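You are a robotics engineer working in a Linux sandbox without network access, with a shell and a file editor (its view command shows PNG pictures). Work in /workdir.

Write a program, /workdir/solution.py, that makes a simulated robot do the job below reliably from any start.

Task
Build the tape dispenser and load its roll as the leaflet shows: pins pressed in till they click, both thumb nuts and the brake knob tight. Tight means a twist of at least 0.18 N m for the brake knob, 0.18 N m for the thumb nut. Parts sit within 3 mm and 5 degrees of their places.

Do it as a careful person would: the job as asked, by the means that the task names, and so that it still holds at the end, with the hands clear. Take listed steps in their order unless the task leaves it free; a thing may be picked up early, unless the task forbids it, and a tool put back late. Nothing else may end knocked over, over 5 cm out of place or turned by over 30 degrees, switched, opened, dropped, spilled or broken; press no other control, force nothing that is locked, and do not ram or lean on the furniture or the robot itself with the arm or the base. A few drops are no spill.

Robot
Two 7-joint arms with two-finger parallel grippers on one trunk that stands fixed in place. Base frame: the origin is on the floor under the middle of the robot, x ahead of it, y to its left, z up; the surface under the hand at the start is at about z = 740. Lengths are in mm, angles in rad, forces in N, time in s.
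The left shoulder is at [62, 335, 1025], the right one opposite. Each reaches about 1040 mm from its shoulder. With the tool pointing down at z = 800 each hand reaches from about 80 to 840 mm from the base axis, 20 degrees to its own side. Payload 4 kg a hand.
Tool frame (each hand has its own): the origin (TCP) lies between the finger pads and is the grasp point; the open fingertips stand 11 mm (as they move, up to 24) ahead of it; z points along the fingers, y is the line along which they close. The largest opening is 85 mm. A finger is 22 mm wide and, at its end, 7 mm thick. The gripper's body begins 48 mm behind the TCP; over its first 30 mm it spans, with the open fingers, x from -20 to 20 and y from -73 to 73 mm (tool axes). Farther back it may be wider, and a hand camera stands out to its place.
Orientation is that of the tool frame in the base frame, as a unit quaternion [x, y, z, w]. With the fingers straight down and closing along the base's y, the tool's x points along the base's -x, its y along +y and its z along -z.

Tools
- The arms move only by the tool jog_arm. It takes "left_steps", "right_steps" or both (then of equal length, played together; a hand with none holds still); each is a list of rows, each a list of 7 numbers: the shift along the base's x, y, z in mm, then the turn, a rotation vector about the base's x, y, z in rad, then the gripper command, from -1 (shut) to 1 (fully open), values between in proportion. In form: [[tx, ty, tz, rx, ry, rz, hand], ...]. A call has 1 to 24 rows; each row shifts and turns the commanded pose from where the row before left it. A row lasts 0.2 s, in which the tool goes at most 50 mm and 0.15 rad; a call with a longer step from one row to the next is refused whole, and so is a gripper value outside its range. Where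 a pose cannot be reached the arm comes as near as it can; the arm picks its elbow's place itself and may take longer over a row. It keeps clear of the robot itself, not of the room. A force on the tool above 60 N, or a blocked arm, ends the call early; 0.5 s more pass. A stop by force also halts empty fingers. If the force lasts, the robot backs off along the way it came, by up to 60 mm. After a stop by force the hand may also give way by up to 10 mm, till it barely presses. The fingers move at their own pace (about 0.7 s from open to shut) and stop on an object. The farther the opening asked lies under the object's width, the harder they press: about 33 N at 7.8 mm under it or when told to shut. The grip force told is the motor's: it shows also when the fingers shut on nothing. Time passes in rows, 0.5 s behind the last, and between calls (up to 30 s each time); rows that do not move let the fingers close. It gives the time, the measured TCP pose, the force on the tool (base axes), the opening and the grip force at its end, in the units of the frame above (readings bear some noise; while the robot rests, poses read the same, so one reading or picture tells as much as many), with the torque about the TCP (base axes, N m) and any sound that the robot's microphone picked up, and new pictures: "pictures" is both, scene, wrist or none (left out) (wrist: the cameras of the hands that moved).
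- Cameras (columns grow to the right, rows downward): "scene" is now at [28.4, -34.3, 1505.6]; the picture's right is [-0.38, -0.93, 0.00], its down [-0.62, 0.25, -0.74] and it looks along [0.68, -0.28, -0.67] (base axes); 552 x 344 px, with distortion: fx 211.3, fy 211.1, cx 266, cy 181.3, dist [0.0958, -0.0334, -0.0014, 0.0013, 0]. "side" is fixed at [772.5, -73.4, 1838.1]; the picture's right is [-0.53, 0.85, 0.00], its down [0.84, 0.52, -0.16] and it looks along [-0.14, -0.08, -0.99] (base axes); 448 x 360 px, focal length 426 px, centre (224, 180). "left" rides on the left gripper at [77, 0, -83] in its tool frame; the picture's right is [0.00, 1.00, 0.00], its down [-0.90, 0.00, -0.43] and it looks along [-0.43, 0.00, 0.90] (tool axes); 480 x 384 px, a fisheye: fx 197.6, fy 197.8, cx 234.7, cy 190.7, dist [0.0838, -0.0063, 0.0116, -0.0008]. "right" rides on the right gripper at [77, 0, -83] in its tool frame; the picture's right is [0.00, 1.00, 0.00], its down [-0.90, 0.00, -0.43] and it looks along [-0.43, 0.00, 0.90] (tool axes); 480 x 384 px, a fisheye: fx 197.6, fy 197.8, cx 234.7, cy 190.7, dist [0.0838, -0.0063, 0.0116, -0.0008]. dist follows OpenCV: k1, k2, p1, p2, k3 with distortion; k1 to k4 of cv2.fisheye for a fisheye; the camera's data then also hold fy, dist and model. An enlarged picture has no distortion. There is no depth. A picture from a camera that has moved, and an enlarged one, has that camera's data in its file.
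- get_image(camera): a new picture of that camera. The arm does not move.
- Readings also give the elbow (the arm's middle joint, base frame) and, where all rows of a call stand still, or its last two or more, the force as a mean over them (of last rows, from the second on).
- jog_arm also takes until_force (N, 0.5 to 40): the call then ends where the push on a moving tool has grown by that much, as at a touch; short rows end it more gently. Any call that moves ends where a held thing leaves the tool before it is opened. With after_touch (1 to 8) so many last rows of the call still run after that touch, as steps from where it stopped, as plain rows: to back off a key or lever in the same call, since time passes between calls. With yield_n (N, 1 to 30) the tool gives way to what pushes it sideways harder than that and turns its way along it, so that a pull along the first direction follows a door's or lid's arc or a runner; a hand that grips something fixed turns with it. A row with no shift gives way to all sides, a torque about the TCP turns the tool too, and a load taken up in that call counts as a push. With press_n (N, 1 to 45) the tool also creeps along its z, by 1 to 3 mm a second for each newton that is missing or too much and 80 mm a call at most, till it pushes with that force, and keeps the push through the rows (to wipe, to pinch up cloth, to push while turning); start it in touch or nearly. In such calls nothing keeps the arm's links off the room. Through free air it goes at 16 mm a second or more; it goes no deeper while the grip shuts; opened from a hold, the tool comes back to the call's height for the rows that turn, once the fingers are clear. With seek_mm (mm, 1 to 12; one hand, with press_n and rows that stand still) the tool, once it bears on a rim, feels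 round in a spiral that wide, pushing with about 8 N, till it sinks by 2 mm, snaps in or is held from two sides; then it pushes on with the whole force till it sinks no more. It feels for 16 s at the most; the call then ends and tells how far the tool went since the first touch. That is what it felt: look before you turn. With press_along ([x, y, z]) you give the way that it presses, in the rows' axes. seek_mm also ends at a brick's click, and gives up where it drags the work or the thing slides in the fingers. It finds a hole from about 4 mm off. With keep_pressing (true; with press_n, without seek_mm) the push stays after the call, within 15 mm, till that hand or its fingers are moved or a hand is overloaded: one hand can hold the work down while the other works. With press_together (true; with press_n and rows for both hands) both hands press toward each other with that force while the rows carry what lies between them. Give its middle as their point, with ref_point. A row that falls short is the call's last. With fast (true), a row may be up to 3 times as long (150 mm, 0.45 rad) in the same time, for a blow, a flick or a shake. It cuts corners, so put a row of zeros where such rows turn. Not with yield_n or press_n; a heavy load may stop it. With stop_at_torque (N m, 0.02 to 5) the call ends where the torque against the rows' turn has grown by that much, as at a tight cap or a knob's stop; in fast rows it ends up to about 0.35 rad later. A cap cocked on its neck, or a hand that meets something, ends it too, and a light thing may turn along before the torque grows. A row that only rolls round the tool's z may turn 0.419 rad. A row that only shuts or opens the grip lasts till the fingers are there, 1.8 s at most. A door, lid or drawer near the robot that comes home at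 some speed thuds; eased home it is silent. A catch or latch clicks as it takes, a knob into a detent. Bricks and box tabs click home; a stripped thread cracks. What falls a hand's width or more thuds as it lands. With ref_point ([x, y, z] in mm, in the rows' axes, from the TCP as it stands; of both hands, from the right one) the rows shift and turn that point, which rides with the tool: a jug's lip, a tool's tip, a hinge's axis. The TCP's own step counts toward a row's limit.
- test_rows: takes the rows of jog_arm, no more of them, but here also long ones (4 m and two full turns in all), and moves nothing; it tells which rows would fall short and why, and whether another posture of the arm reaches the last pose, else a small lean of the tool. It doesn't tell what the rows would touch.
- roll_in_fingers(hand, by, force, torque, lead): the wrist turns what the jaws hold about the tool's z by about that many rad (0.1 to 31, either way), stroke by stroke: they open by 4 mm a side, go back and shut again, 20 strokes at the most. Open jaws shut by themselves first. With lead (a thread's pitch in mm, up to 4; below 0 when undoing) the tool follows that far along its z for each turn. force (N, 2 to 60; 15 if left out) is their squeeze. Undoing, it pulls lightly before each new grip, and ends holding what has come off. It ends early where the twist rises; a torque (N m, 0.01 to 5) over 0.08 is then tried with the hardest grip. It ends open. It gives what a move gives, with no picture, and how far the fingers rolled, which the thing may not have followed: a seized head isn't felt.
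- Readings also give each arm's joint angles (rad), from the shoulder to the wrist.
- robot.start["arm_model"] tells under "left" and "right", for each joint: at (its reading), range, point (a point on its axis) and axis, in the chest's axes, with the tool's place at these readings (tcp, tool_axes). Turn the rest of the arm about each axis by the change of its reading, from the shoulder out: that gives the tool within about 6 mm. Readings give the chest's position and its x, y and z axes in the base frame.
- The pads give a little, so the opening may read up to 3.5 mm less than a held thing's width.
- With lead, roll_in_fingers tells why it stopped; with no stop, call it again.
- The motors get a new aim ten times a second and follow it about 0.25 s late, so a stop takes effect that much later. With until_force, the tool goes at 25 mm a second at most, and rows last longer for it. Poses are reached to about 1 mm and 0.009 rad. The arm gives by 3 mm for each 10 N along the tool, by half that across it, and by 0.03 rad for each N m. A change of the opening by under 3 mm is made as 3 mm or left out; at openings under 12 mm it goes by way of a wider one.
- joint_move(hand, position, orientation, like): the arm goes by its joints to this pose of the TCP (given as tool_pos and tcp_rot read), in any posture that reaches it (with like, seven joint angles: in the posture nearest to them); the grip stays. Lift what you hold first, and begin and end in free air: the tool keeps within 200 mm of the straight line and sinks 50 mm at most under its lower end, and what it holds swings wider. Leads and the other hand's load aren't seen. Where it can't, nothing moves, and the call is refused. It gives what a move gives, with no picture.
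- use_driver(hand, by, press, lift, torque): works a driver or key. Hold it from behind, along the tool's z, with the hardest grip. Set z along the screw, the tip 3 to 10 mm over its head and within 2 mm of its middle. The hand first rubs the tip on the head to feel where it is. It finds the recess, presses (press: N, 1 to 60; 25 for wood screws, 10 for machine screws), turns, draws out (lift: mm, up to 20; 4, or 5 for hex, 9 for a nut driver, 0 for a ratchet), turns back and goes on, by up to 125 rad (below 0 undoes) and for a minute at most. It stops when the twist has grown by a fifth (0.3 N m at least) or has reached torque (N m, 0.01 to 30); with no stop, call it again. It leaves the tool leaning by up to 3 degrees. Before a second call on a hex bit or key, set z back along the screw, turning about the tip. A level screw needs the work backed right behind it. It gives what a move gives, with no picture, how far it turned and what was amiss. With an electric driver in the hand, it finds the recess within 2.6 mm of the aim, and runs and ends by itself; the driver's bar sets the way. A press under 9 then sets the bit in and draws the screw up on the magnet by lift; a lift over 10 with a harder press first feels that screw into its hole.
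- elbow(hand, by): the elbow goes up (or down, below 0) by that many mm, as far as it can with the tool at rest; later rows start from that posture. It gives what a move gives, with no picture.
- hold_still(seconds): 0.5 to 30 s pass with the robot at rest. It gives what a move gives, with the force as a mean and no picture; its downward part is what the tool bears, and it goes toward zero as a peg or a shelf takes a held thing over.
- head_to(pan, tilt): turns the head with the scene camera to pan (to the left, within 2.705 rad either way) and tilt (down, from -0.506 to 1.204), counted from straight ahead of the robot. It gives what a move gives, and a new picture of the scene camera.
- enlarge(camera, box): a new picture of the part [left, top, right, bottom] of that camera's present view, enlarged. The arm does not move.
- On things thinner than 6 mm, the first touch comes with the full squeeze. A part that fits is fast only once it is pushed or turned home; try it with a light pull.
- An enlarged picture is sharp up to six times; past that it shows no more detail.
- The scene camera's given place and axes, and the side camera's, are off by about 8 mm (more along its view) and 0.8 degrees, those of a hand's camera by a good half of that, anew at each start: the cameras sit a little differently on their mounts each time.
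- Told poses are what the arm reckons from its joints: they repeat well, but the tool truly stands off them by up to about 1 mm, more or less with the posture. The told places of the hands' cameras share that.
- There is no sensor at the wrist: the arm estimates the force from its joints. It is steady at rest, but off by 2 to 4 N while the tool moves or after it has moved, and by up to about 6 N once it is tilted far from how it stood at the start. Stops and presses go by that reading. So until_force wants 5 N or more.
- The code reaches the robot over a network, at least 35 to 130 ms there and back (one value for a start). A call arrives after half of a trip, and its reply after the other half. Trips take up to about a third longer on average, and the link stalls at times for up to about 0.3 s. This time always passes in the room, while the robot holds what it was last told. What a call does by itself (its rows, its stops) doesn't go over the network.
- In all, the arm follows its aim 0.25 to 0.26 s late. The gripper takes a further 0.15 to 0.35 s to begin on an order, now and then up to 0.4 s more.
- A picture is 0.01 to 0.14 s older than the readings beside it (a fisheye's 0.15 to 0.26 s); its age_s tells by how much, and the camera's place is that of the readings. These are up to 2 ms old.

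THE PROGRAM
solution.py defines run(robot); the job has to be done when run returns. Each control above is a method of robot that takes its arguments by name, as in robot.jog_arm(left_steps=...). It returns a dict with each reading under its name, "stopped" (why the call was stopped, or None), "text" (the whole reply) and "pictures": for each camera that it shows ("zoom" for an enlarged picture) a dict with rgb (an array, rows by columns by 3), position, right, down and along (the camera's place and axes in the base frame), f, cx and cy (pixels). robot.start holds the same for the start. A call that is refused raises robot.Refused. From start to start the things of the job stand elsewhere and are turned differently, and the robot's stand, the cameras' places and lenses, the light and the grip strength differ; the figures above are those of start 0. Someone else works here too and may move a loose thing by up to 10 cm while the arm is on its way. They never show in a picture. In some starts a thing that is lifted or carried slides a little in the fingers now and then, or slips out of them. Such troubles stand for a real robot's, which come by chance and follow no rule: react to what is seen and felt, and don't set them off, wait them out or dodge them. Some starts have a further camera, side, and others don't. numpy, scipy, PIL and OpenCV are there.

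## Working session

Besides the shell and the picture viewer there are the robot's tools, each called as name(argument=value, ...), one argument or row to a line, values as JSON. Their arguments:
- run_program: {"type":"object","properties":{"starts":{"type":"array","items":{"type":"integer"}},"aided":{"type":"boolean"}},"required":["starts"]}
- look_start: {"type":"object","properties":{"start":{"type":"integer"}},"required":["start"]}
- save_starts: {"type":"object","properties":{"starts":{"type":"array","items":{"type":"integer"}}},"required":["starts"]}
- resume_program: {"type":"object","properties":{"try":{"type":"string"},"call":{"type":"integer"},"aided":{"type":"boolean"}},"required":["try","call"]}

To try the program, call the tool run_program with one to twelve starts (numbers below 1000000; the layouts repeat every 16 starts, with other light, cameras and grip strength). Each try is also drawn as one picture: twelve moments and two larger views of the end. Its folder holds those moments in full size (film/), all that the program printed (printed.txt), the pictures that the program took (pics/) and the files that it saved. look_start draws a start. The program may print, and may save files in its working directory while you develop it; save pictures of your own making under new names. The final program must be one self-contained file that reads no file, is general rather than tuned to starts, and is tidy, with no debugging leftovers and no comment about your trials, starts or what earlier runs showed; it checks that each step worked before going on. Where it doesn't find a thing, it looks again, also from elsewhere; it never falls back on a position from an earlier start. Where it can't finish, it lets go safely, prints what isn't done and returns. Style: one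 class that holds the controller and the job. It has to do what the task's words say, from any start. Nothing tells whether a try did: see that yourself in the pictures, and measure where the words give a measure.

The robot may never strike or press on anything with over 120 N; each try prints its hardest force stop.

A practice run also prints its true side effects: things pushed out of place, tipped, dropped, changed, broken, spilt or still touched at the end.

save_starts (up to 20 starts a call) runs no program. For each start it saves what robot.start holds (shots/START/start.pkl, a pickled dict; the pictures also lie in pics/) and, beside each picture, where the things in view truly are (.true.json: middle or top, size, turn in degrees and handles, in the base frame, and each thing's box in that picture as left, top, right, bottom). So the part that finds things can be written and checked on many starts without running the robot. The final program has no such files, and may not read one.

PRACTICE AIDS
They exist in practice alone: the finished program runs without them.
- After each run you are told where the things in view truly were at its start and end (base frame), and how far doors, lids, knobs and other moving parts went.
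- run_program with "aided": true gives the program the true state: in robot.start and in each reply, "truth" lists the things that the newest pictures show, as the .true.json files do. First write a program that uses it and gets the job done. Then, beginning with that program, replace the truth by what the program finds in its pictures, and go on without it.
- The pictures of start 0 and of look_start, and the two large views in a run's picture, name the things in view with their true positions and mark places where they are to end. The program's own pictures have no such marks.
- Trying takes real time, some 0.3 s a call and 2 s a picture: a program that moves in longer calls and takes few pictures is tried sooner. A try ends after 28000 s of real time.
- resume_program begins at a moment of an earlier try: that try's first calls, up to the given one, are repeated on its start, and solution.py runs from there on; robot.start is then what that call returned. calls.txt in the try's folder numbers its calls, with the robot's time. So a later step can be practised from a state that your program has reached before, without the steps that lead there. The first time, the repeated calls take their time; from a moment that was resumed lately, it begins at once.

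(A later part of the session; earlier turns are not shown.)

```bash
cd /workdir && cat src/f_ctl.py src/g_job.py
```

```text
# ----------------------------------------------------------------------------
# The controller and the job
# ----------------------------------------------------------------------------

HOVER = 14.0


class Setback(Exception):
    """A step did not work out; it may be tried again."""


class DispenserBuilder:
    """Builds the tape dispenser with two arms and their hand cameras."""

    def __init__(self, robot):
        self.robot = robot
        self.state = dict(robot.start)
        chest = np.array(robot.start["chest position"])
        self.arm = {h: arm_lengths(robot.start["arm_model"][h], chest) for h in HANDS}
        self.lens = {h: robot.start["pictures"][h] for h in HANDS}
        self.mount = {h: CAMERA_MOUNT for h in HANDS}
        self.opening = {h: OPEN for h in HANDS}
        self.active = None
        self.kit = pose((600, 0, TABLE_Z + BOARD_THICKNESS))
        self.plate = None
        self.reckoning = {}
        self.board_colour = {}
        self.parts = [Bag(kind=k, goal=pose(goal), store=store and pose(store), T=None, seat=None, done=False,
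                          last_seen=None, mistaken=[]) for k, goal, store in STEPS]
        self.held = None

    # ---- moving ------------------------------------------------------------

    def call(self, control, **arguments):
        reply = getattr(self.robot, control)(**arguments)
        self.state.update(reply)
        return reply

    def tool(self, hand):
        turn = Rotation.from_quat(self.state[f"{hand}_tcp_rot"]).as_rotvec()
        return pose(self.state[f"{hand}_tool_pos"], turn)

    def gap(self, hand):
        return self.state[f"{hand}_finger_gap"]

    def jog(self, hand, steps, **options):
        """Plays steps (shift and turn) with the present grip; returns the last reply."""
        grip = float(np.clip(2 * self.opening[hand] / OPEN - 1, -1, 1))
        rows = [[*map(float, step), grip] for step in steps]
        for first in range(0, len(rows), 24):
            reply = self.call("jog_arm", pictures="none", **{f"{hand}_steps": rows[first:first + 24]}, **options)
            if reply["stopped"] or "out of reach" in reply["text"]:
                break
        return reply

    def set_opening(self, hand, opening):
        self.opening[hand] = opening
        self.jog(hand, [np.zeros(6)])

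    def follow(self, hand, corners, shift=45.0, turn=0.14, **options):
        """Goes in straight lines through poses, and rests briefly at each."""
        last, steps = self.tool(hand), []
        for corner in corners:
            for T in between(self.arm[hand], last, corner, shift, turn):
                steps.append(offset(last, T))
                last = T
            steps.append(np.zeros(6))
        return self.jog(hand, steps, **options)

    def is_at(self, hand, T, tolerance=4.0):
        miss = offset(self.tool(hand), T)
        return norm(miss[:3]) < tolerance and norm(miss[3:]) < 0.04

    def swing_to(self, hand, T):
        """Goes by the joints, into the elbow-up posture."""
        self.call("joint_move", hand=hand, position=T[:3, 3].tolist(),
                  orientation=Rotation.from_matrix(T[:3, :3]).as_quat().tolist(),
                  like=posture(self.arm[hand], T)[0].tolist())

    def rest_pose(self, hand):
        side = self.arm[hand].side
        return pose((380, 470 * side, TABLE_Z + 290)) @ pointing_down(0.4 * side)

    def use(self, hand):
        """Only one arm is over the table at a time, and places are by its own reckoning."""
        other = self.active
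        if other not in (None, hand):
            self.travel(other, self.rest_pose(other))
            self.reckoning[other] = self.kit, self.plate
            self.kit, self.plate = self.reckoning.get(hand, self.reckoning[other])
        self.active = hand

    def world(self, without=None):
        """What the hand has to keep off, and what may hide a part."""
        fixed = [body(s, self.kit) for s in (TABLE, BOARD, NEST, *HOLDERS)]
        fixed.append(body(LEAFLET, self.kit @ LEAFLET_POSE))
        if self.plate is not None and without is not SIDE_PLATE:
            fixed.append(body(SIDE_PLATE, self.plate))
        held = self.held.part if self.held else None
        return fixed + [body(p.kind.solids, p.T if p.seat is None else self.plate @ p.seat) for p in self.parts
                        if p.T is not None and p is not without and p is not held]

    def room(self, hand, poses, world):
        """The least distance of the hand, and what it holds, from the world at each pose."""
        points = [pad_points(self.gap(hand)), hull_points(self.gap(hand))]
        if self.held and hand == self.held.hand:
            points.append(apply(self.held.T, self.held.part.kind.skin))
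        return clearance(world, spread(np.array(poses), np.vstack(points))).min(axis=1)

    def route(self, hand, goal):
        """The lowest way to a pose that keeps clear of everything."""
        arm, start, world = self.arm[hand], self.tool(hand), self.world()
        needed = min(20.0, self.room(hand, [start, goal], world).min() - 1.5)
        for level in (None, 110, 140, 170, 200, 240):
            corners = [goal]
            if level:
                corners = [pulled_in(arm, shifted(T, UP * max(self.kit[2, 3] + level - T[2, 3], 0)))
                           for T in (start, goal)] + corners
            legs = [between(arm, a, b, 10, 0.1) for a, b in zip([start] + corners, corners)]
            crossing = 20.0 if level else needed
            if all(self.room(hand, leg, world).min() >= (crossing if i == 1 else needed)
                   for i, leg in enumerate(legs)):
                break
        return [b for a, b in zip([start] + corners, corners) if norm(offset(a, b)) > 0.02] or [goal]

    def travel(self, hand, goal):
        """Goes to a pose in free air. If the joints run out on the way, the arm
        changes its posture high over the table and comes down from there."""
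        pace = dict(shift=30.0, turn=0.12) if self.held else {}
        for attempt in range(3):
            self.follow(hand, self.route(hand, goal), **pace)
            self.check_hold()
            if self.is_at(hand, goal):
                return
            if attempt or "out of reach" in self.state["text"]:
                high = [pulled_in(self.arm[hand], shifted(T, UP * max(self.kit[2, 3] + 230 - T[2, 3], 0)))
                        for T in (self.tool(hand), goal)]
                self.follow(hand, high[:1], **pace)
                try:
                    self.swing_to(hand, high[1])
                except self.robot.Refused:
                    self.swing_to(hand, self.rest_pose(hand))
        raise Setback("the arm did not get to a pose")

    # ---- looking -----------------------------------------------------------

    def picture(self, hand, points, margin=0.0):
        """An enlarged picture that takes in the given points, and `margin` mm around them."""
        lens, tool = self.lens[hand], self.tool(hand)
        p = apply(inv(tool @ self.mount[hand]), points)
        flat = np.clip(p[:, :2] / np.maximum(p[:, 2:], 1), -1.6, 1.6)
        mid = (flat.max(axis=0) + flat.min(axis=0)) / 2
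        half = max(np.ptp(flat, axis=0).max() / 2 + margin / max(p[:, 2].mean(), 50), 0.19)
        corners = mid + half * np.array([[-1, -1], [1, -1], [-1, 1], [1, 1]])
        K = np.array([[lens["f"], 0, lens["cx"]], [0, lens["fy"], lens["cy"]], [0, 0, 1]])
        u, v = cv2.fisheye.distortPoints(corners[None], K, np.array(lens["dist"], float))[0].T
        height, width = lens["rgb"].shape[:2]
        left, top = np.clip([max(u[0], u[2]), max(v[0], v[1])], 0, (width - 40, height - 40))
        right, bottom = np.clip([min(u[1], u[3]), min(v[2], v[3])], (left + 40, top + 40), (width, height))
        reply = self.robot.enlarge(camera=hand, box=[int(round(b)) for b in (left, top, right, bottom)])
        view = make_view(reply["pictures"]["zoom"], tool, self.mount[hand])
        view.hand, view.fingers = hand, body(finger_solids(self.gap(hand)) + PALM, tool)
        read_board(view, self.kit, self.world(), self.board_colour.get(hand))
        self.board_colour[hand] = view.board
        self.keep(view)  #dev
        return view

    def camera_pose(self, target, heading, lean, aside, distance):
        """The tool pose that sees a target from a distance, `aside` rad off the
        tool's z toward the fingers."""
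        T = pointing_down(heading, lean)
        ray = T[:3, :3] @ (-np.sin(aside), 0, np.cos(aside))
        return shifted(T, target - distance * ray - T[:3, :3] @ CAMERA_MOUNT[:3, 3])

    def look_from(self, hand, T):
        self.use(hand)
        self.travel(hand, pulled_in(self.arm[hand], T))
        self.jog(hand, [np.zeros(6)])

    def stations(self, hand, target, distance, part=None):
        """Two tool poses that see a target from well different sides, with nothing in the way."""
        arm, world = self.arm[hand], self.world(part)
        bearing = np.arctan2(*(target - arm.shoulder)[1::-1])
        tools = np.array([self.camera_pose(target, bearing + heading, lean, aside, distance * farther)
                          for heading in np.arange(-1.5, 1.6, 0.5) for lean in (0, 0.3, 0.6, 0.9)
                          for aside in (0.0, 0.2, 0.4) for farther in (1, 1.35)])
        eyes = (tools @ CAMERA_MOUNT)[:, :3, 3]
        ring = circle(12, 0, (0, 0), 20)[0] + target
        blocked = np.array([hidden([b for b in world if b.reach < 300], ring, eye).mean() for eye in eyes])
        slant = angle(eyes - target, UP)
        costs = (0.5 * strain(arm, tools, 0) + 3 * blocked + norm(eyes - target) / distance
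                 + 4 * (slant - 0.5) ** 2 + 0.5 * np.maximum(30 - self.room(hand, tools, self.world()), 0))
        pairs = costs[:, None] + costs + 6 * np.maximum(0.8 - angle(eyes[:, None] - target, eyes - target), 0)
        pair = tools[list(np.unravel_index(pairs.argmin(), pairs.shape))]
        return sorted(pair, key=lambda T: norm(offset(self.tool(hand), T) * (1, 1, 1, 200, 200, 200)))

    def tile_views(self, hand, ahead=-90):
        """Wide pictures of this hand's half of the board, each from two places."""
        side, views = self.arm[hand].side, []
        stations = [self.kit @ pose((ahead, side * y, 300)) @ pointing_down(0, 0.12) for y in (120, 380)]
        for station in sorted(stations, key=lambda T: norm(T[:3, 3] - self.tool(hand)[:3, 3])):
            self.look_from(hand, station)
            for y in (100, 380):
                area = lattice((-230, 220), (side * y - 170, side * y + 170), (0, 0), 450)
                views.append(self.picture(hand, apply(self.kit, area)))
        return views

    def plate_views(self, hand, turn):
        """The side plate from several heights and sides."""
        target, arm = apply(self.plate, (0, 0, 20)), self.arm[hand]
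        bearing = np.arctan2(*(target - arm.shoulder)[1::-1]) + turn
        views = []
        for heading, lean, aside, far in ((-1.5, 0, 0.3, 250), (-1.0, 0.45, 0, 270), (0, 0.1, 0.1, 360),
                                          (0, 0.55, -0.05, 280), (1.5, 0, 0.3, 250)):
            self.look_from(hand, self.camera_pose(target, bearing + heading, lean, aside, far))
            views.append(self.picture(hand, apply(self.plate, lattice((-70, 70), (-122, 122), (0, 0), 300))))
        return views

    # ---- finding -----------------------------------------------------------

    def find_plate(self):
        for hand, y in (("right", -60), ("left", 120), ("right", -260), ("left", 320)):
            self.look_from(hand, pose((500, y, TABLE_Z + 310)) @ pointing_down(0, 0.12))
            view = self.picture(hand, lattice((380, 820), (y - 330, y + 330), (TABLE_Z, TABLE_Z), 700))
            for guess in plate_guesses(view, self.kit[2, 3]):
                guess = fit([view], SIDE_PLATE + NEST, guess, [], np.array([5, 5, 5, 0.01, 0.01, 0.03]), (6, 4, 3))
                if guess[0, 3] < 780 and edge_share([view], SIDE_PLATE + NEST, guess, []) > 0.4:
                    self.kit = self.plate = pose((*guess[:2, 3], self.kit[2, 3]), UP * offset(np.eye(4), guess)[5])
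                    return
        raise Setback("the side plate was not found")

    def learn_hand(self, hand):
        """Finds where this hand's camera sits, and where the kit is by this arm's reckoning."""
        for turn in (0, 0.2, -0.2):
            views = self.plate_views(hand, turn)
            mount, plate = calibrate(views, self.plate)
            if edge_share(views, SIDE_PLATE, plate, [body(NEST, plate)]) > 0.62:
                self.mount[hand], self.kit, self.plate = mount, plate, plate
                tiles = self.tile_views(hand)
                self.kit = fit(tiles, BOARD + NEST + sum(HOLDERS, []), plate, [body(SIDE_PLATE, plate)],
                               np.array([1, 1, 0.3, 1e-4, 1e-4, 0.005]), (3, 2, 1), pivot=plate, step=5.0)
                return tiles
        raise Setback(f"the {hand} camera could not be lined up")

    def survey(self, views, area=((-250, 230), (-540, 540))):
        """Looks in wide views for every loose part whose place is not known."""
        for part in sorted(self.parts, key=lambda p: -np.sort(np.ptp(p.kind.skin, axis=0))[1:].prod()):
            if part.T is None:
                world, best = self.world(), 0.42
                for foot in spots(views, part.kind, world, self.kit, area)[:4]:
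                    if any(norm(foot - seen) < 25 for seen in part.mistaken):
                        continue
                    good = [v for v in views if within(v, project(v, foot + UP * 20), 12)]
                    nearest = min(good or views, key=lambda v: norm(v.T[:3, 3] - foot))
                    T, score = search([v for v in good if v.hand == nearest.hand][:3], part.kind, foot, world)
                    if score > best:
                        part.T, best = T, score
                    if best > 0.62:
                        break

    def look_for(self, part):
        """Looks for a part that is not where it was thought: round that place, then all over."""
        if part.last_seen is not None:
            hand, middle = self.active, np.append(part.last_seen[:2], self.kit[2, 3])
            area = lattice((-160, 160), (-160, 160), (0, 0), 400) + middle
            views = [self.look_from(hand, T) or self.picture(hand, area) for T in self.stations(hand, middle, 330)]
            x, y, _ = apply(inv(self.kit), middle)
            self.survey(views, ((x - 160, x + 160), (y - 160, y + 160)))
        for ahead in (-150, -30):
            for hand in sorted(HANDS, key=lambda h: h != self.active):
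                if part.T is None:
                    self.survey(self.tile_views(hand, ahead))
        if part.T is None:
            part.mistaken.clear()
            raise Setback("it was not found")

    def lose(self, part, place):
        part.T, part.seat, part.last_seen = None, None, place

    def inspect(self, part, hand):
        """Measures a loose part from close by, with the hand that is to take it."""
        self.use(hand)
        kind, world = part.kind, self.world(part)
        mid = apply(part.T, kind.mid)
        area = lattice(*[(-kind.reach - 14, kind.reach + 14)] * 2, (0, 0), 400) + mid
        views = [self.look_from(hand, T) or self.picture(hand, area)
                 for T in self.stations(hand, mid, 150 + 1.3 * kind.reach, part)]
        foot = np.append(mid[:2], self.kit[2, 3])
        if part.store is not None and norm(offset(part.T, self.kit @ part.store)[:3]) < 6:
            slack = (2, 2, 0.5, 0.002, 0.002, 0.002) if kind is WASHER else (1, 1, 0.5, 0.015, 0.015, 0.03)
            T = fit(views, kind.solids, self.kit @ part.store, world, np.array(slack), (3, 2, 1, 0.5), self.kit @ part.store)
            share = edge_share(views, kind.solids, T, world)
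            self.note("stored", kind.name, offset(self.kit @ part.store, T), share)  #dev
            if share > 0.45:
                part.T = T
                return
        T, score = search(views, kind, foot, world, 12.0)
        self.note("inspected", kind.name, offset(part.T, T)[:3] if T is not None else None, score, np.degrees(angle(T[:3, 2], UP)) if T is not None else None)  #dev
        if score < 0.52:
            part.mistaken.append(foot)
            self.lose(part, foot)
            raise Setback("it is not where it was seen")
        part.T = T

    # ---- planning ----------------------------------------------------------

    def resting_places(self, part, hand, upright):
        """Poses in which a hand can leave a part clear on the board, with their costs."""
        kind, world = part.kind, [b for b in self.world(part) if b.reach < 300]
        radius = np.abs(kind.skin[:, :2]).max()
        places = apply(self.kit, lattice((BOARD_X[0] + radius + 12, BOARD_X[1] - 60), (-370, 370), (0, 0), 15))
        room = clearance(world, places + UP * 6, 200.0) - radius
        tools = np.array([pose(p + UP * 60) @ pointing_down() for p in places])
        reach = {h: posture(self.arm[h], tools)[1] > 0.15 for h in HANDS}
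        costs = (0.0015 * norm(places - (self.plate @ part.goal)[:3, 3]) + 0.02 * np.maximum(70 - room, 0)
                 + 0.5 * ~reach[hand] + 0.8 * ~(reach["left"] & reach["right"]))
        chosen = []
        for i in np.argsort(costs):
            if room[i] > 14 and len(chosen) < 8 and all(norm(places[i] - places[j]) > 55 for j in chosen):
                chosen.append(i)
        faces = [np.eye(4)] if upright else [
            pose(UP * np.abs(kind.skin[:, 0]).max(), (0, s * np.pi / 2, 0)) @ pose(-kind.mid) for s in (-1, 1)]
        faces = [pose(turn=UP * a) @ face for a in np.arange(12) * np.pi / 6 for face in faces]
        targets = np.array([shifted(face, places[i]) for i in chosen for face in faces]).reshape(-1, 4, 4)
        clear = clearance(world, spread(targets, kind.skin), 12.0).min(axis=1) > 9
        return targets[clear], np.repeat(costs[chosen], len(faces))[clear]

    def seats(self, part):
        """The poses, in the plate's frame, in which a part may be let go at its goal, with their costs."""
        lifts = (0, 2, 4) if part.kind is WASHER else (0,)
        seats = np.array([pose(UP * lift) @ part.goal @ twin for lift in lifts
                          for twin in part.kind.twins if twin[2, 2] > 0])
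        return seats, 0.3 * (seats[:, 2, 3] - part.goal[2, 3])

    def move_to_goal(self, part, T, hand):
        kind, g = part.kind, grasps(part.kind)
        seats, costs = self.seats(part)
        allowed = g.coaxial if kind.screws else np.abs(g.leans) < deg(31 if kind.stands else 65)
        move = best_move(self.arm[hand], kind, T, self.plate @ seats, costs, np.where(allowed, 2 * g.leans ** 2, np.inf),
                         kind.entry + HOVER - part.goal[2, 3], self.world(part))
        move.final = True
        return move

    def move_to_board(self, part, T, hand, upright):
        """A move to a resting place from which the part can be taken further."""
        targets, costs = self.resting_places(part, hand, upright)
        for _ in range(4):
            if not len(targets):
                break
            move = best_move(self.arm[hand], part.kind, T, targets, costs, 0 * grasps(part.kind).costs, 40,
                             self.world(part))
            move.final = False
            if np.isinf(move.cost) or self.plan(part, move.target, 1 if upright else 2):
                return move
            keep = norm(targets[:, :3, 3] - move.target[:3, 3]) > 30
            keep |= angle(targets[:, :3, 1], move.target[:3, 1]) > (4 if part.kind.round and upright else 1)
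            targets, costs = targets[keep], costs[keep]
        return Bag(cost=np.inf)

    def plan(self, part, T, most=3):
        """The next move of a part that lies at T, of `most` moves: to its goal if one grasp allows
        it, else to a place where it stands upright or, failing that, lies on its side."""
        ways = (lambda hand: self.move_to_goal(part, T, hand),
                lambda hand: self.move_to_board(part, T, hand, part.kind.stands),
                lambda hand: self.move_to_board(part, T, hand, False))
        for way in ways[:most]:
            moves = {hand: way(hand) for hand in HANDS}
            hand = min(HANDS, key=lambda h: moves[h].cost + 0.6 * (h != self.active))
            if np.isfinite(moves[hand].cost):
                moves[hand].hand, moves[hand].seat = hand, inv(self.plate) @ moves[hand].target
                return moves[hand]
        return None
```

```bash
cd /workdir && cat src/h_act.py src/e_plan.py
```

```text
    # ---- taking and letting go ---------------------------------------------

    def check_hold(self):
        held = self.held
        if held and self.gap(held.hand) < max(held.width - 5, 0.35 * held.width):
            self.held = None
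            self.lose(held.part, self.tool(held.hand)[:3, 3])
            raise Setback("it left the fingers")

    def glide(self, hand, T, way, stops):
        """Nears T along `way`, halting at the given distances from it. Each leg takes out
        what the last one missed by. False if something is in the way."""
        for left in stops:
            step = offset(self.tool(hand), shifted(T, -left * way))
            rows = int(max(norm(step[:3]) / 5, norm(step[3:]) / 0.03)) + 1
            if self.jog(hand, [step / rows] * rows + [np.zeros(6)], until_force=12)["stopped"]:
                self.check_hold()
                return False
            self.note("   glide", left, offset(shifted(T, -left * way), self.tool(hand)) * (1, 1, 1, 1e3, 1e3, 1e3))  #dev
        return True

    def widest_opening(self, tool, width, world):
        for extra in (20, 14):
            gap = min(width + extra, OPEN)
            if clearance(world, apply(tool, np.vstack([pad_points(gap), hull_points(gap)]))).min() > 2.5:
                return gap
        return loose_gap(width)

    def standoff(self, kind, T, tool):
        """How far the tool has to go back for its fingertips to be well clear of a part."""
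        own = apply(inv(tool) @ T, kind.skin)
        return fingertip(20) - own[np.abs(own[:, 0]) < 15, 2].min() + 18

    def pick(self, part, move):
        hand, kind, world = move.hand, part.kind, self.world(part)
        tool = move.source @ move.grasp
        back = self.standoff(kind, move.source, tool)
        self.opening[hand] = self.widest_opening(tool, move.width, world)
        self.look_from(hand, shifted(tool, -back * tool[:3, 2]))
        view = self.picture(hand, apply(move.source, kind.skin), 10)
        T = fit([view], kind.solids, move.source, world, np.array([0.6, 0.6, 0.3, 0.004, 0.004, 0.01]), (2, 1, 0.5))
        share = edge_share([view], kind.solids, T, world)
        self.note("  hover", offset(move.source, T), share)  #dev
        if share < 0.4:
            raise Setback("it has moved")
        tool = T @ move.grasp
        if not self.glide(hand, tool, tool[:3, 2], (back - 10, back - 16, 3, 0)):
            raise Setback("the fingers met something")
        miss = offset(np.eye(4), inv(tool) @ self.tool(hand)) * (1, 0, 1, 0, 1, 0)
        self.set_opening(hand, 0)
        self.note("  shut", self.gap(hand), move.width, miss)  #dev
        if not move.width - 4.5 < self.gap(hand) < move.width + 2.5:
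            self.set_opening(hand, min(max(self.gap(hand), move.width) + 10, OPEN))
            raise Setback("the fingers did not get it")
        self.held = Bag(hand=hand, part=part, width=move.width, move=move,
                        T=inv(move.grasp @ pose(miss[:3], miss[3:])))
        self.jog(hand, [(0, 0, rise, 0, 0, 0) for rise in (3, 6, 10, 16)])
        self.check_hold()

    def measure_hold(self, view):
        """Finds how the part sits in the fingers, in which it may have slid or swung."""
        held, world = self.held, self.world()
        kind, pads = held.part.kind, view.tool @ pose((0, 0, fingertip(held.width) - 8))
        T = fit([view], kind.solids, view.tool @ held.T, world, np.array([0.5, 0.3, 0.8, 0.006, 0.02, 0.006]),
                (2, 1, 0.5), pads)
        share = edge_share([view], kind.solids, T, world)
        self.note("  in hand", offset(held.T, inv(view.tool) @ T) * (1, 1, 1, 57, 57, 57), share)  #dev
        held.T = inv(view.tool) @ T

    def tool_for(self, T, lift=0.0):
        """The tool pose that has the held part `lift` mm over a pose."""
        return shifted(T, UP * lift) @ inv(self.held.T)

    def held_pose(self):
        return self.tool(self.held.hand) @ self.held.T

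    def lower(self, T, force):
        """Lowers the held part toward a pose till it bears; tells how high over it the part is."""
        drop = self.held_pose()[2, 3] - T[2, 3] + 3
        fine = int(np.clip(drop, 1, 7))
        coarse = int((drop - fine) / 5) + 1
        rows = [(drop - fine) / coarse] * coarse + [1] * fine + [0]
        self.jog(self.held.hand, [(0, 0, -row, 0, 0, 0) for row in rows], until_force=force)
        self.check_hold()
        self.note("  lowered", offset(T, self.held_pose()) * (1, 1, 1, 57, 57, 57), self.state[f"{self.held.hand}_force"])  #dev
        return self.held_pose()[2, 3] - T[2, 3]

    def release(self):
        """Opens the fingers and draws them back."""
        held, T = self.held, self.held_pose()
        self.held, held.part.T = None, T
        self.set_opening(held.hand, loose_gap(held.width))
        self.draw_back(held.hand, self.standoff(held.part.kind, T, self.tool(held.hand)) + 8)

    def draw_back(self, hand, distance):
        tool = self.tool(hand)
        self.follow(hand, [pulled_in(self.arm[hand], shifted(tool, -distance * tool[:3, 2]))], shift=12.0)

    def set_down(self, target):
        """Leaves the held part on the board."""
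        hand, kind = self.held.hand, self.held.part.kind
        self.travel(hand, self.tool_for(target, HOVER + 8))
        self.measure_hold(self.picture(hand, apply(self.held_pose(), kind.skin), 10))
        self.glide(hand, self.tool_for(target), -UP, (10, 5))
        self.lower(target, 6)
        self.release()

    # ---- fitting -----------------------------------------------------------

    def line_up(self, seat, lift):
        """Brings the held part over its place, measures both, and nears the place."""
        hand, kind = self.held.hand, self.held.part.kind
        self.travel(hand, self.tool_for(self.plate @ seat, lift + HOVER))
        self.jog(hand, [np.zeros(6)])
        points = np.vstack([apply(self.held_pose(), kind.skin), apply(self.plate @ seat, [UP * (lift - 10)])])
        close = self.picture(hand, points, 8)
        wide = self.picture(hand, apply(self.plate, lattice((-60, 60), (-110, 110), (0, 70), 300)))
        self.measure_hold(close)
        others = [body(kind.solids, self.held_pose()), *self.world(SIDE_PLATE)]
        plate = fit([close, wide], SIDE_PLATE, self.plate, others, np.array([0.7, 0.7, 0.3, 5e-4, 5e-4, 0.005]),
                    (2, 1, 0.5), self.plate @ seat)
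        self.note("  plate", offset(self.plate @ seat, plate @ seat) * (1, 1, 1, 57, 57, 57), edge_share([close, wide], SIDE_PLATE, plate, others))  #dev
        self.plate = plate
        return self.glide(hand, self.tool_for(plate @ seat, lift), -UP, (10, 7, 4.5, 2))

    def press(self, force):
        hand = self.held.hand
        reply = self.jog(hand, [np.zeros(6)] * 6, press_n=force, press_along=[0, 0, -1])
        self.check_hold()
        return reply

    def screw_on(self, part):
        hand = self.held.hand
        for _ in range(3):
            reply = self.call("roll_in_fingers", hand=hand, by=31, force=25, torque=0.3, lead=1.25)
            self.note("  rolled", offset(self.plate @ self.held.move.seat, self.held_pose())[:3], self.gap(hand))  #dev
            if "twist" in reply["text"]:
                break

    def put_on(self, part):
        hand, kind, seat = self.held.hand, part.kind, self.held.move.seat
        lift = kind.entry - seat[2, 3]
        for attempt in range(4):
            self.line_up(seat, lift)
            height = self.lower(self.plate @ seat, 10)
            if kind.screws or height < lift - 3:
                break
            self.jog(hand, [(0, 0, 5, 0, 0, 0)] * 2)
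        else:
            raise Setback("it did not go on")
        if kind is PIN:
            self.press(40)
            self.note("  pressed", offset(self.plate @ seat, self.held_pose())[:3])  #dev
        if kind.screws:
            self.screw_on(part)
        self.release()
        part.seat = part.goal if kind.round else seat
        self.sits_right(part)

    def sits_right(self, part):
        kind, hand, T = part.kind, self.active, self.plate @ part.seat
        self.jog(hand, [np.zeros(6)])
        view, world = self.picture(hand, apply(T, kind.skin), 12), self.world(part)
        seen = fit([view], kind.solids, T, world, np.array([0.4, 0.4, 3, 0.01, 0.01, 0.01]), (3, 2, 1, 0.5))
        self.note("  sits", offset(T, seen) * (1, 1, 1, 57, 57, 57), edge_share([view], kind.solids, seen, world))  #dev

    # ---- the job -----------------------------------------------------------

    def next_move(self, part):
        """Finds a part, measures it with the hand that is to take it, and plans its move."""
        if part.T is None:
            self.look_for(part)
        move = self.plan(part, part.T)
        hand = move.hand if move else min(HANDS, key=lambda h: norm(self.arm[h].shoulder - part.T[:3, 3]))
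        for _ in range(2):
            self.inspect(part, hand)
            move = self.plan(part, part.T)
            if move is None:
                raise Setback("no grasp is free")
            if move.hand == hand:
                break
            hand = move.hand
        self.use(move.hand)
        self.note("  move", move.hand, move.final, move.cost, np.degrees(angle(move.grasp[:3, 2], -UP)), move.grasp[:3, 3])  #dev
        return move

    def install(self, part):
        for _ in range(8):
            try:
                move = self.next_move(part)
                self.pick(part, move)
                if move.final:
                    self.put_on(part)
                    return True
                self.set_down(move.target)
            except Setback as why:
                print(f"{part.kind.name}: {why}")
                if self.held:
                    return False
                self.draw_back(self.active, 50)
        return False

    def prepare(self):
        for hand in HANDS:
            self.swing_to(hand, self.rest_pose(hand))
        self.find_plate()
        views = sum((self.learn_hand(hand) for hand in HANDS), [])
        for part in self.parts:
            if part.store is not None:
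                part.T = self.kit @ part.store
        self.survey(views)

    def build(self):
        self.prepare()
        for part in [p for p in self.parts if not p.done]:
            self.snapshot(part)  #dev
            part.done = self.install(part)
            if not part.done:
                break
        self.travel(self.active, self.rest_pose(self.active))


# ----------------------------------------------------------------------------
# Choosing a grasp that serves both for taking a part and for putting it down
# ----------------------------------------------------------------------------


def loose_gap(width):
    """The least opening at which the jaws are free of a part."""
    return float(np.clip(width + 8, 14, OPEN))


def grasps(kind):
    """Tool poses in a part's frame, with the jaws' width, the lean from the part's
    axis, whether the tool is on that axis, and a cost for how poor the hold is."""
    if not hasattr(kind, "grasps"):
        rows = []
        for turn, aside, width, low, high, half in kind.holds:
            tip, middle = fingertip(width), (low + high) / 2
            patch = lattice((-half, half), (0, 0), (low, high), 1.0)
            wanted = min(0.8 * (high - low), 17)
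            hull = hull_points(loose_gap(width))
            for side, lean, across, depth in itertools.product(
                    (0, np.pi)[:2 if len(kind.twins) == 1 else 1], deg(np.arange(-172.5, 181, 7.5)),
                    (0, -4, 4, -8, 8), np.arange(-6, 17, 1.5 if high - low < 16 else 3)):
                tool = pose(UP * middle) @ pointing_down(side, lean) @ pose((across, 0, depth - tip))
                x, _, z = apply(inv(tool), patch).T
                held = (np.abs(x) <= 10) & (z <= tip - 0.5) & (z >= tip - 30)
                length = np.ptp(patch[held, 2]) if held.any() else 0
                tool = pose(turn=UP * turn) @ shifted(tool, (0, aside, 0))
                if length >= 0.55 * wanted and distance(kind.solids, apply(tool, hull)).min() > 3:
                    cost = (3 * max(1 - length / wanted, 0) + 0.05 * abs(x[held].mean()) + 0.03 * abs(across)
                            + 0.02 * abs(tip - z[held].mean() - 9) + (width > 60))
                    rows.append((tool, width, lean, across == 0 and abs(lean) < 0.01, cost))
        tools, widths, leans, coaxial, costs = map(np.array, zip(*rows))
        kind.grasps = Bag(tools=tools, widths=widths, leans=leans, coaxial=coaxial, costs=costs)
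    return kind.grasps


def strain(arm, tools, rise):
    """A cost for how awkward tool poses are for an arm, also `rise` mm higher; inf if out of reach."""
    joints, room = posture(arm, tools)
    room = np.minimum(room, posture(arm, pose(UP * rise) @ tools)[1])
    lean, roll = angle(tools[..., :3, 2], -UP), np.abs(np.arcsin(np.clip(tools[..., 2, 1], -1, 1)))
    cost = 4 * np.maximum(0.2 - room, 0) + 0.8 * lean ** 2 + 2 * roll + 0.1 * joints[..., 6] ** 2
    return np.where((room > 0) & (lean < deg(68)), cost, np.inf)


def crowding(tools, width, world):
    """A cost for how near the hand comes to other things, shut on a part and loose; inf if too near."""
    gaps = (width, loose_gap(width))
    pads = spread(tools, np.vstack([pad_points(g) for g in gaps]))
    hull = spread(tools, hull_points(gaps[1]))
    room = np.minimum(clearance(world, pads, 8.0).min(axis=1), clearance(world, hull, 11.0).min(axis=1) - 3)
    ground = clearance([b for b in world if b.reach < 300], pads, 8.0).min(axis=1)
    return np.where(room > 0.9, 0.6 * np.maximum(2 - room, 0) + 0.02 * (8 - ground) ** 2 + 0.03 * (8 - room), np.inf)


def cheapest(tools, costs, width, world):
    """The index and cost of the best of some tool poses, crowding included."""
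    best = (None, np.inf)
    order = np.argsort(costs)
    for chunk in np.split(order, range(8, len(order), 16)):
        chunk = chunk[costs[chunk] < best[1]]
        if len(chunk):
            total = costs[chunk] + crowding(tools[chunk], width, world)
            best = min(best, (chunk[total.argmin()], total.min()), key=lambda b: b[1])
    return best


def squared_up(kind, T):
    """A round part's pose, spun so that its y axis is level."""
    up = T[2, :3] if abs(T[2, 2]) < 0.995 else T[0, :3]
    return T @ pose(turn=UP * np.arctan2(up[1], up[0])) if kind.round else T


def best_move(arm, kind, T, targets, target_costs, grasp_costs, rise, world):
    """The cheapest way to take a part at T and bring it to one of the target poses."""
    g = grasps(kind)
    usable = np.flatnonzero(np.isfinite(grasp_costs))
    sources = squared_up(kind, T) @ kind.twins
    picks = sources @ g.tools[usable, None]
    pick_costs = strain(arm, picks, 60)
    reached = np.isfinite(pick_costs.min(axis=1))
    usable, picks, pick_costs = usable[reached], picks[reached], pick_costs[reached]
    places = targets @ g.tools[usable, None]
    place_costs = strain(arm, places, rise) + target_costs
    own = (g.costs + grasp_costs)[usable]
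    bounds = own + pick_costs.min(axis=1) + place_costs.min(axis=1)
    best = Bag(cost=np.inf)
    for i in np.argsort(bounds):
        if bounds[i] >= best.cost - 0.15:
            break
        width = g.widths[usable[i]]
        a, taking = cheapest(picks[i], pick_costs[i], width, world)
        if own[i] + taking + place_costs[i].min() < best.cost:
            b, putting = cheapest(places[i], place_costs[i], width, world)
            if own[i] + taking + putting < best.cost:
                best = Bag(cost=own[i] + taking + putting, width=width, source=sources[a],
                           grasp=g.tools[usable[i]], target=targets[b], choice=b)
    return best
```

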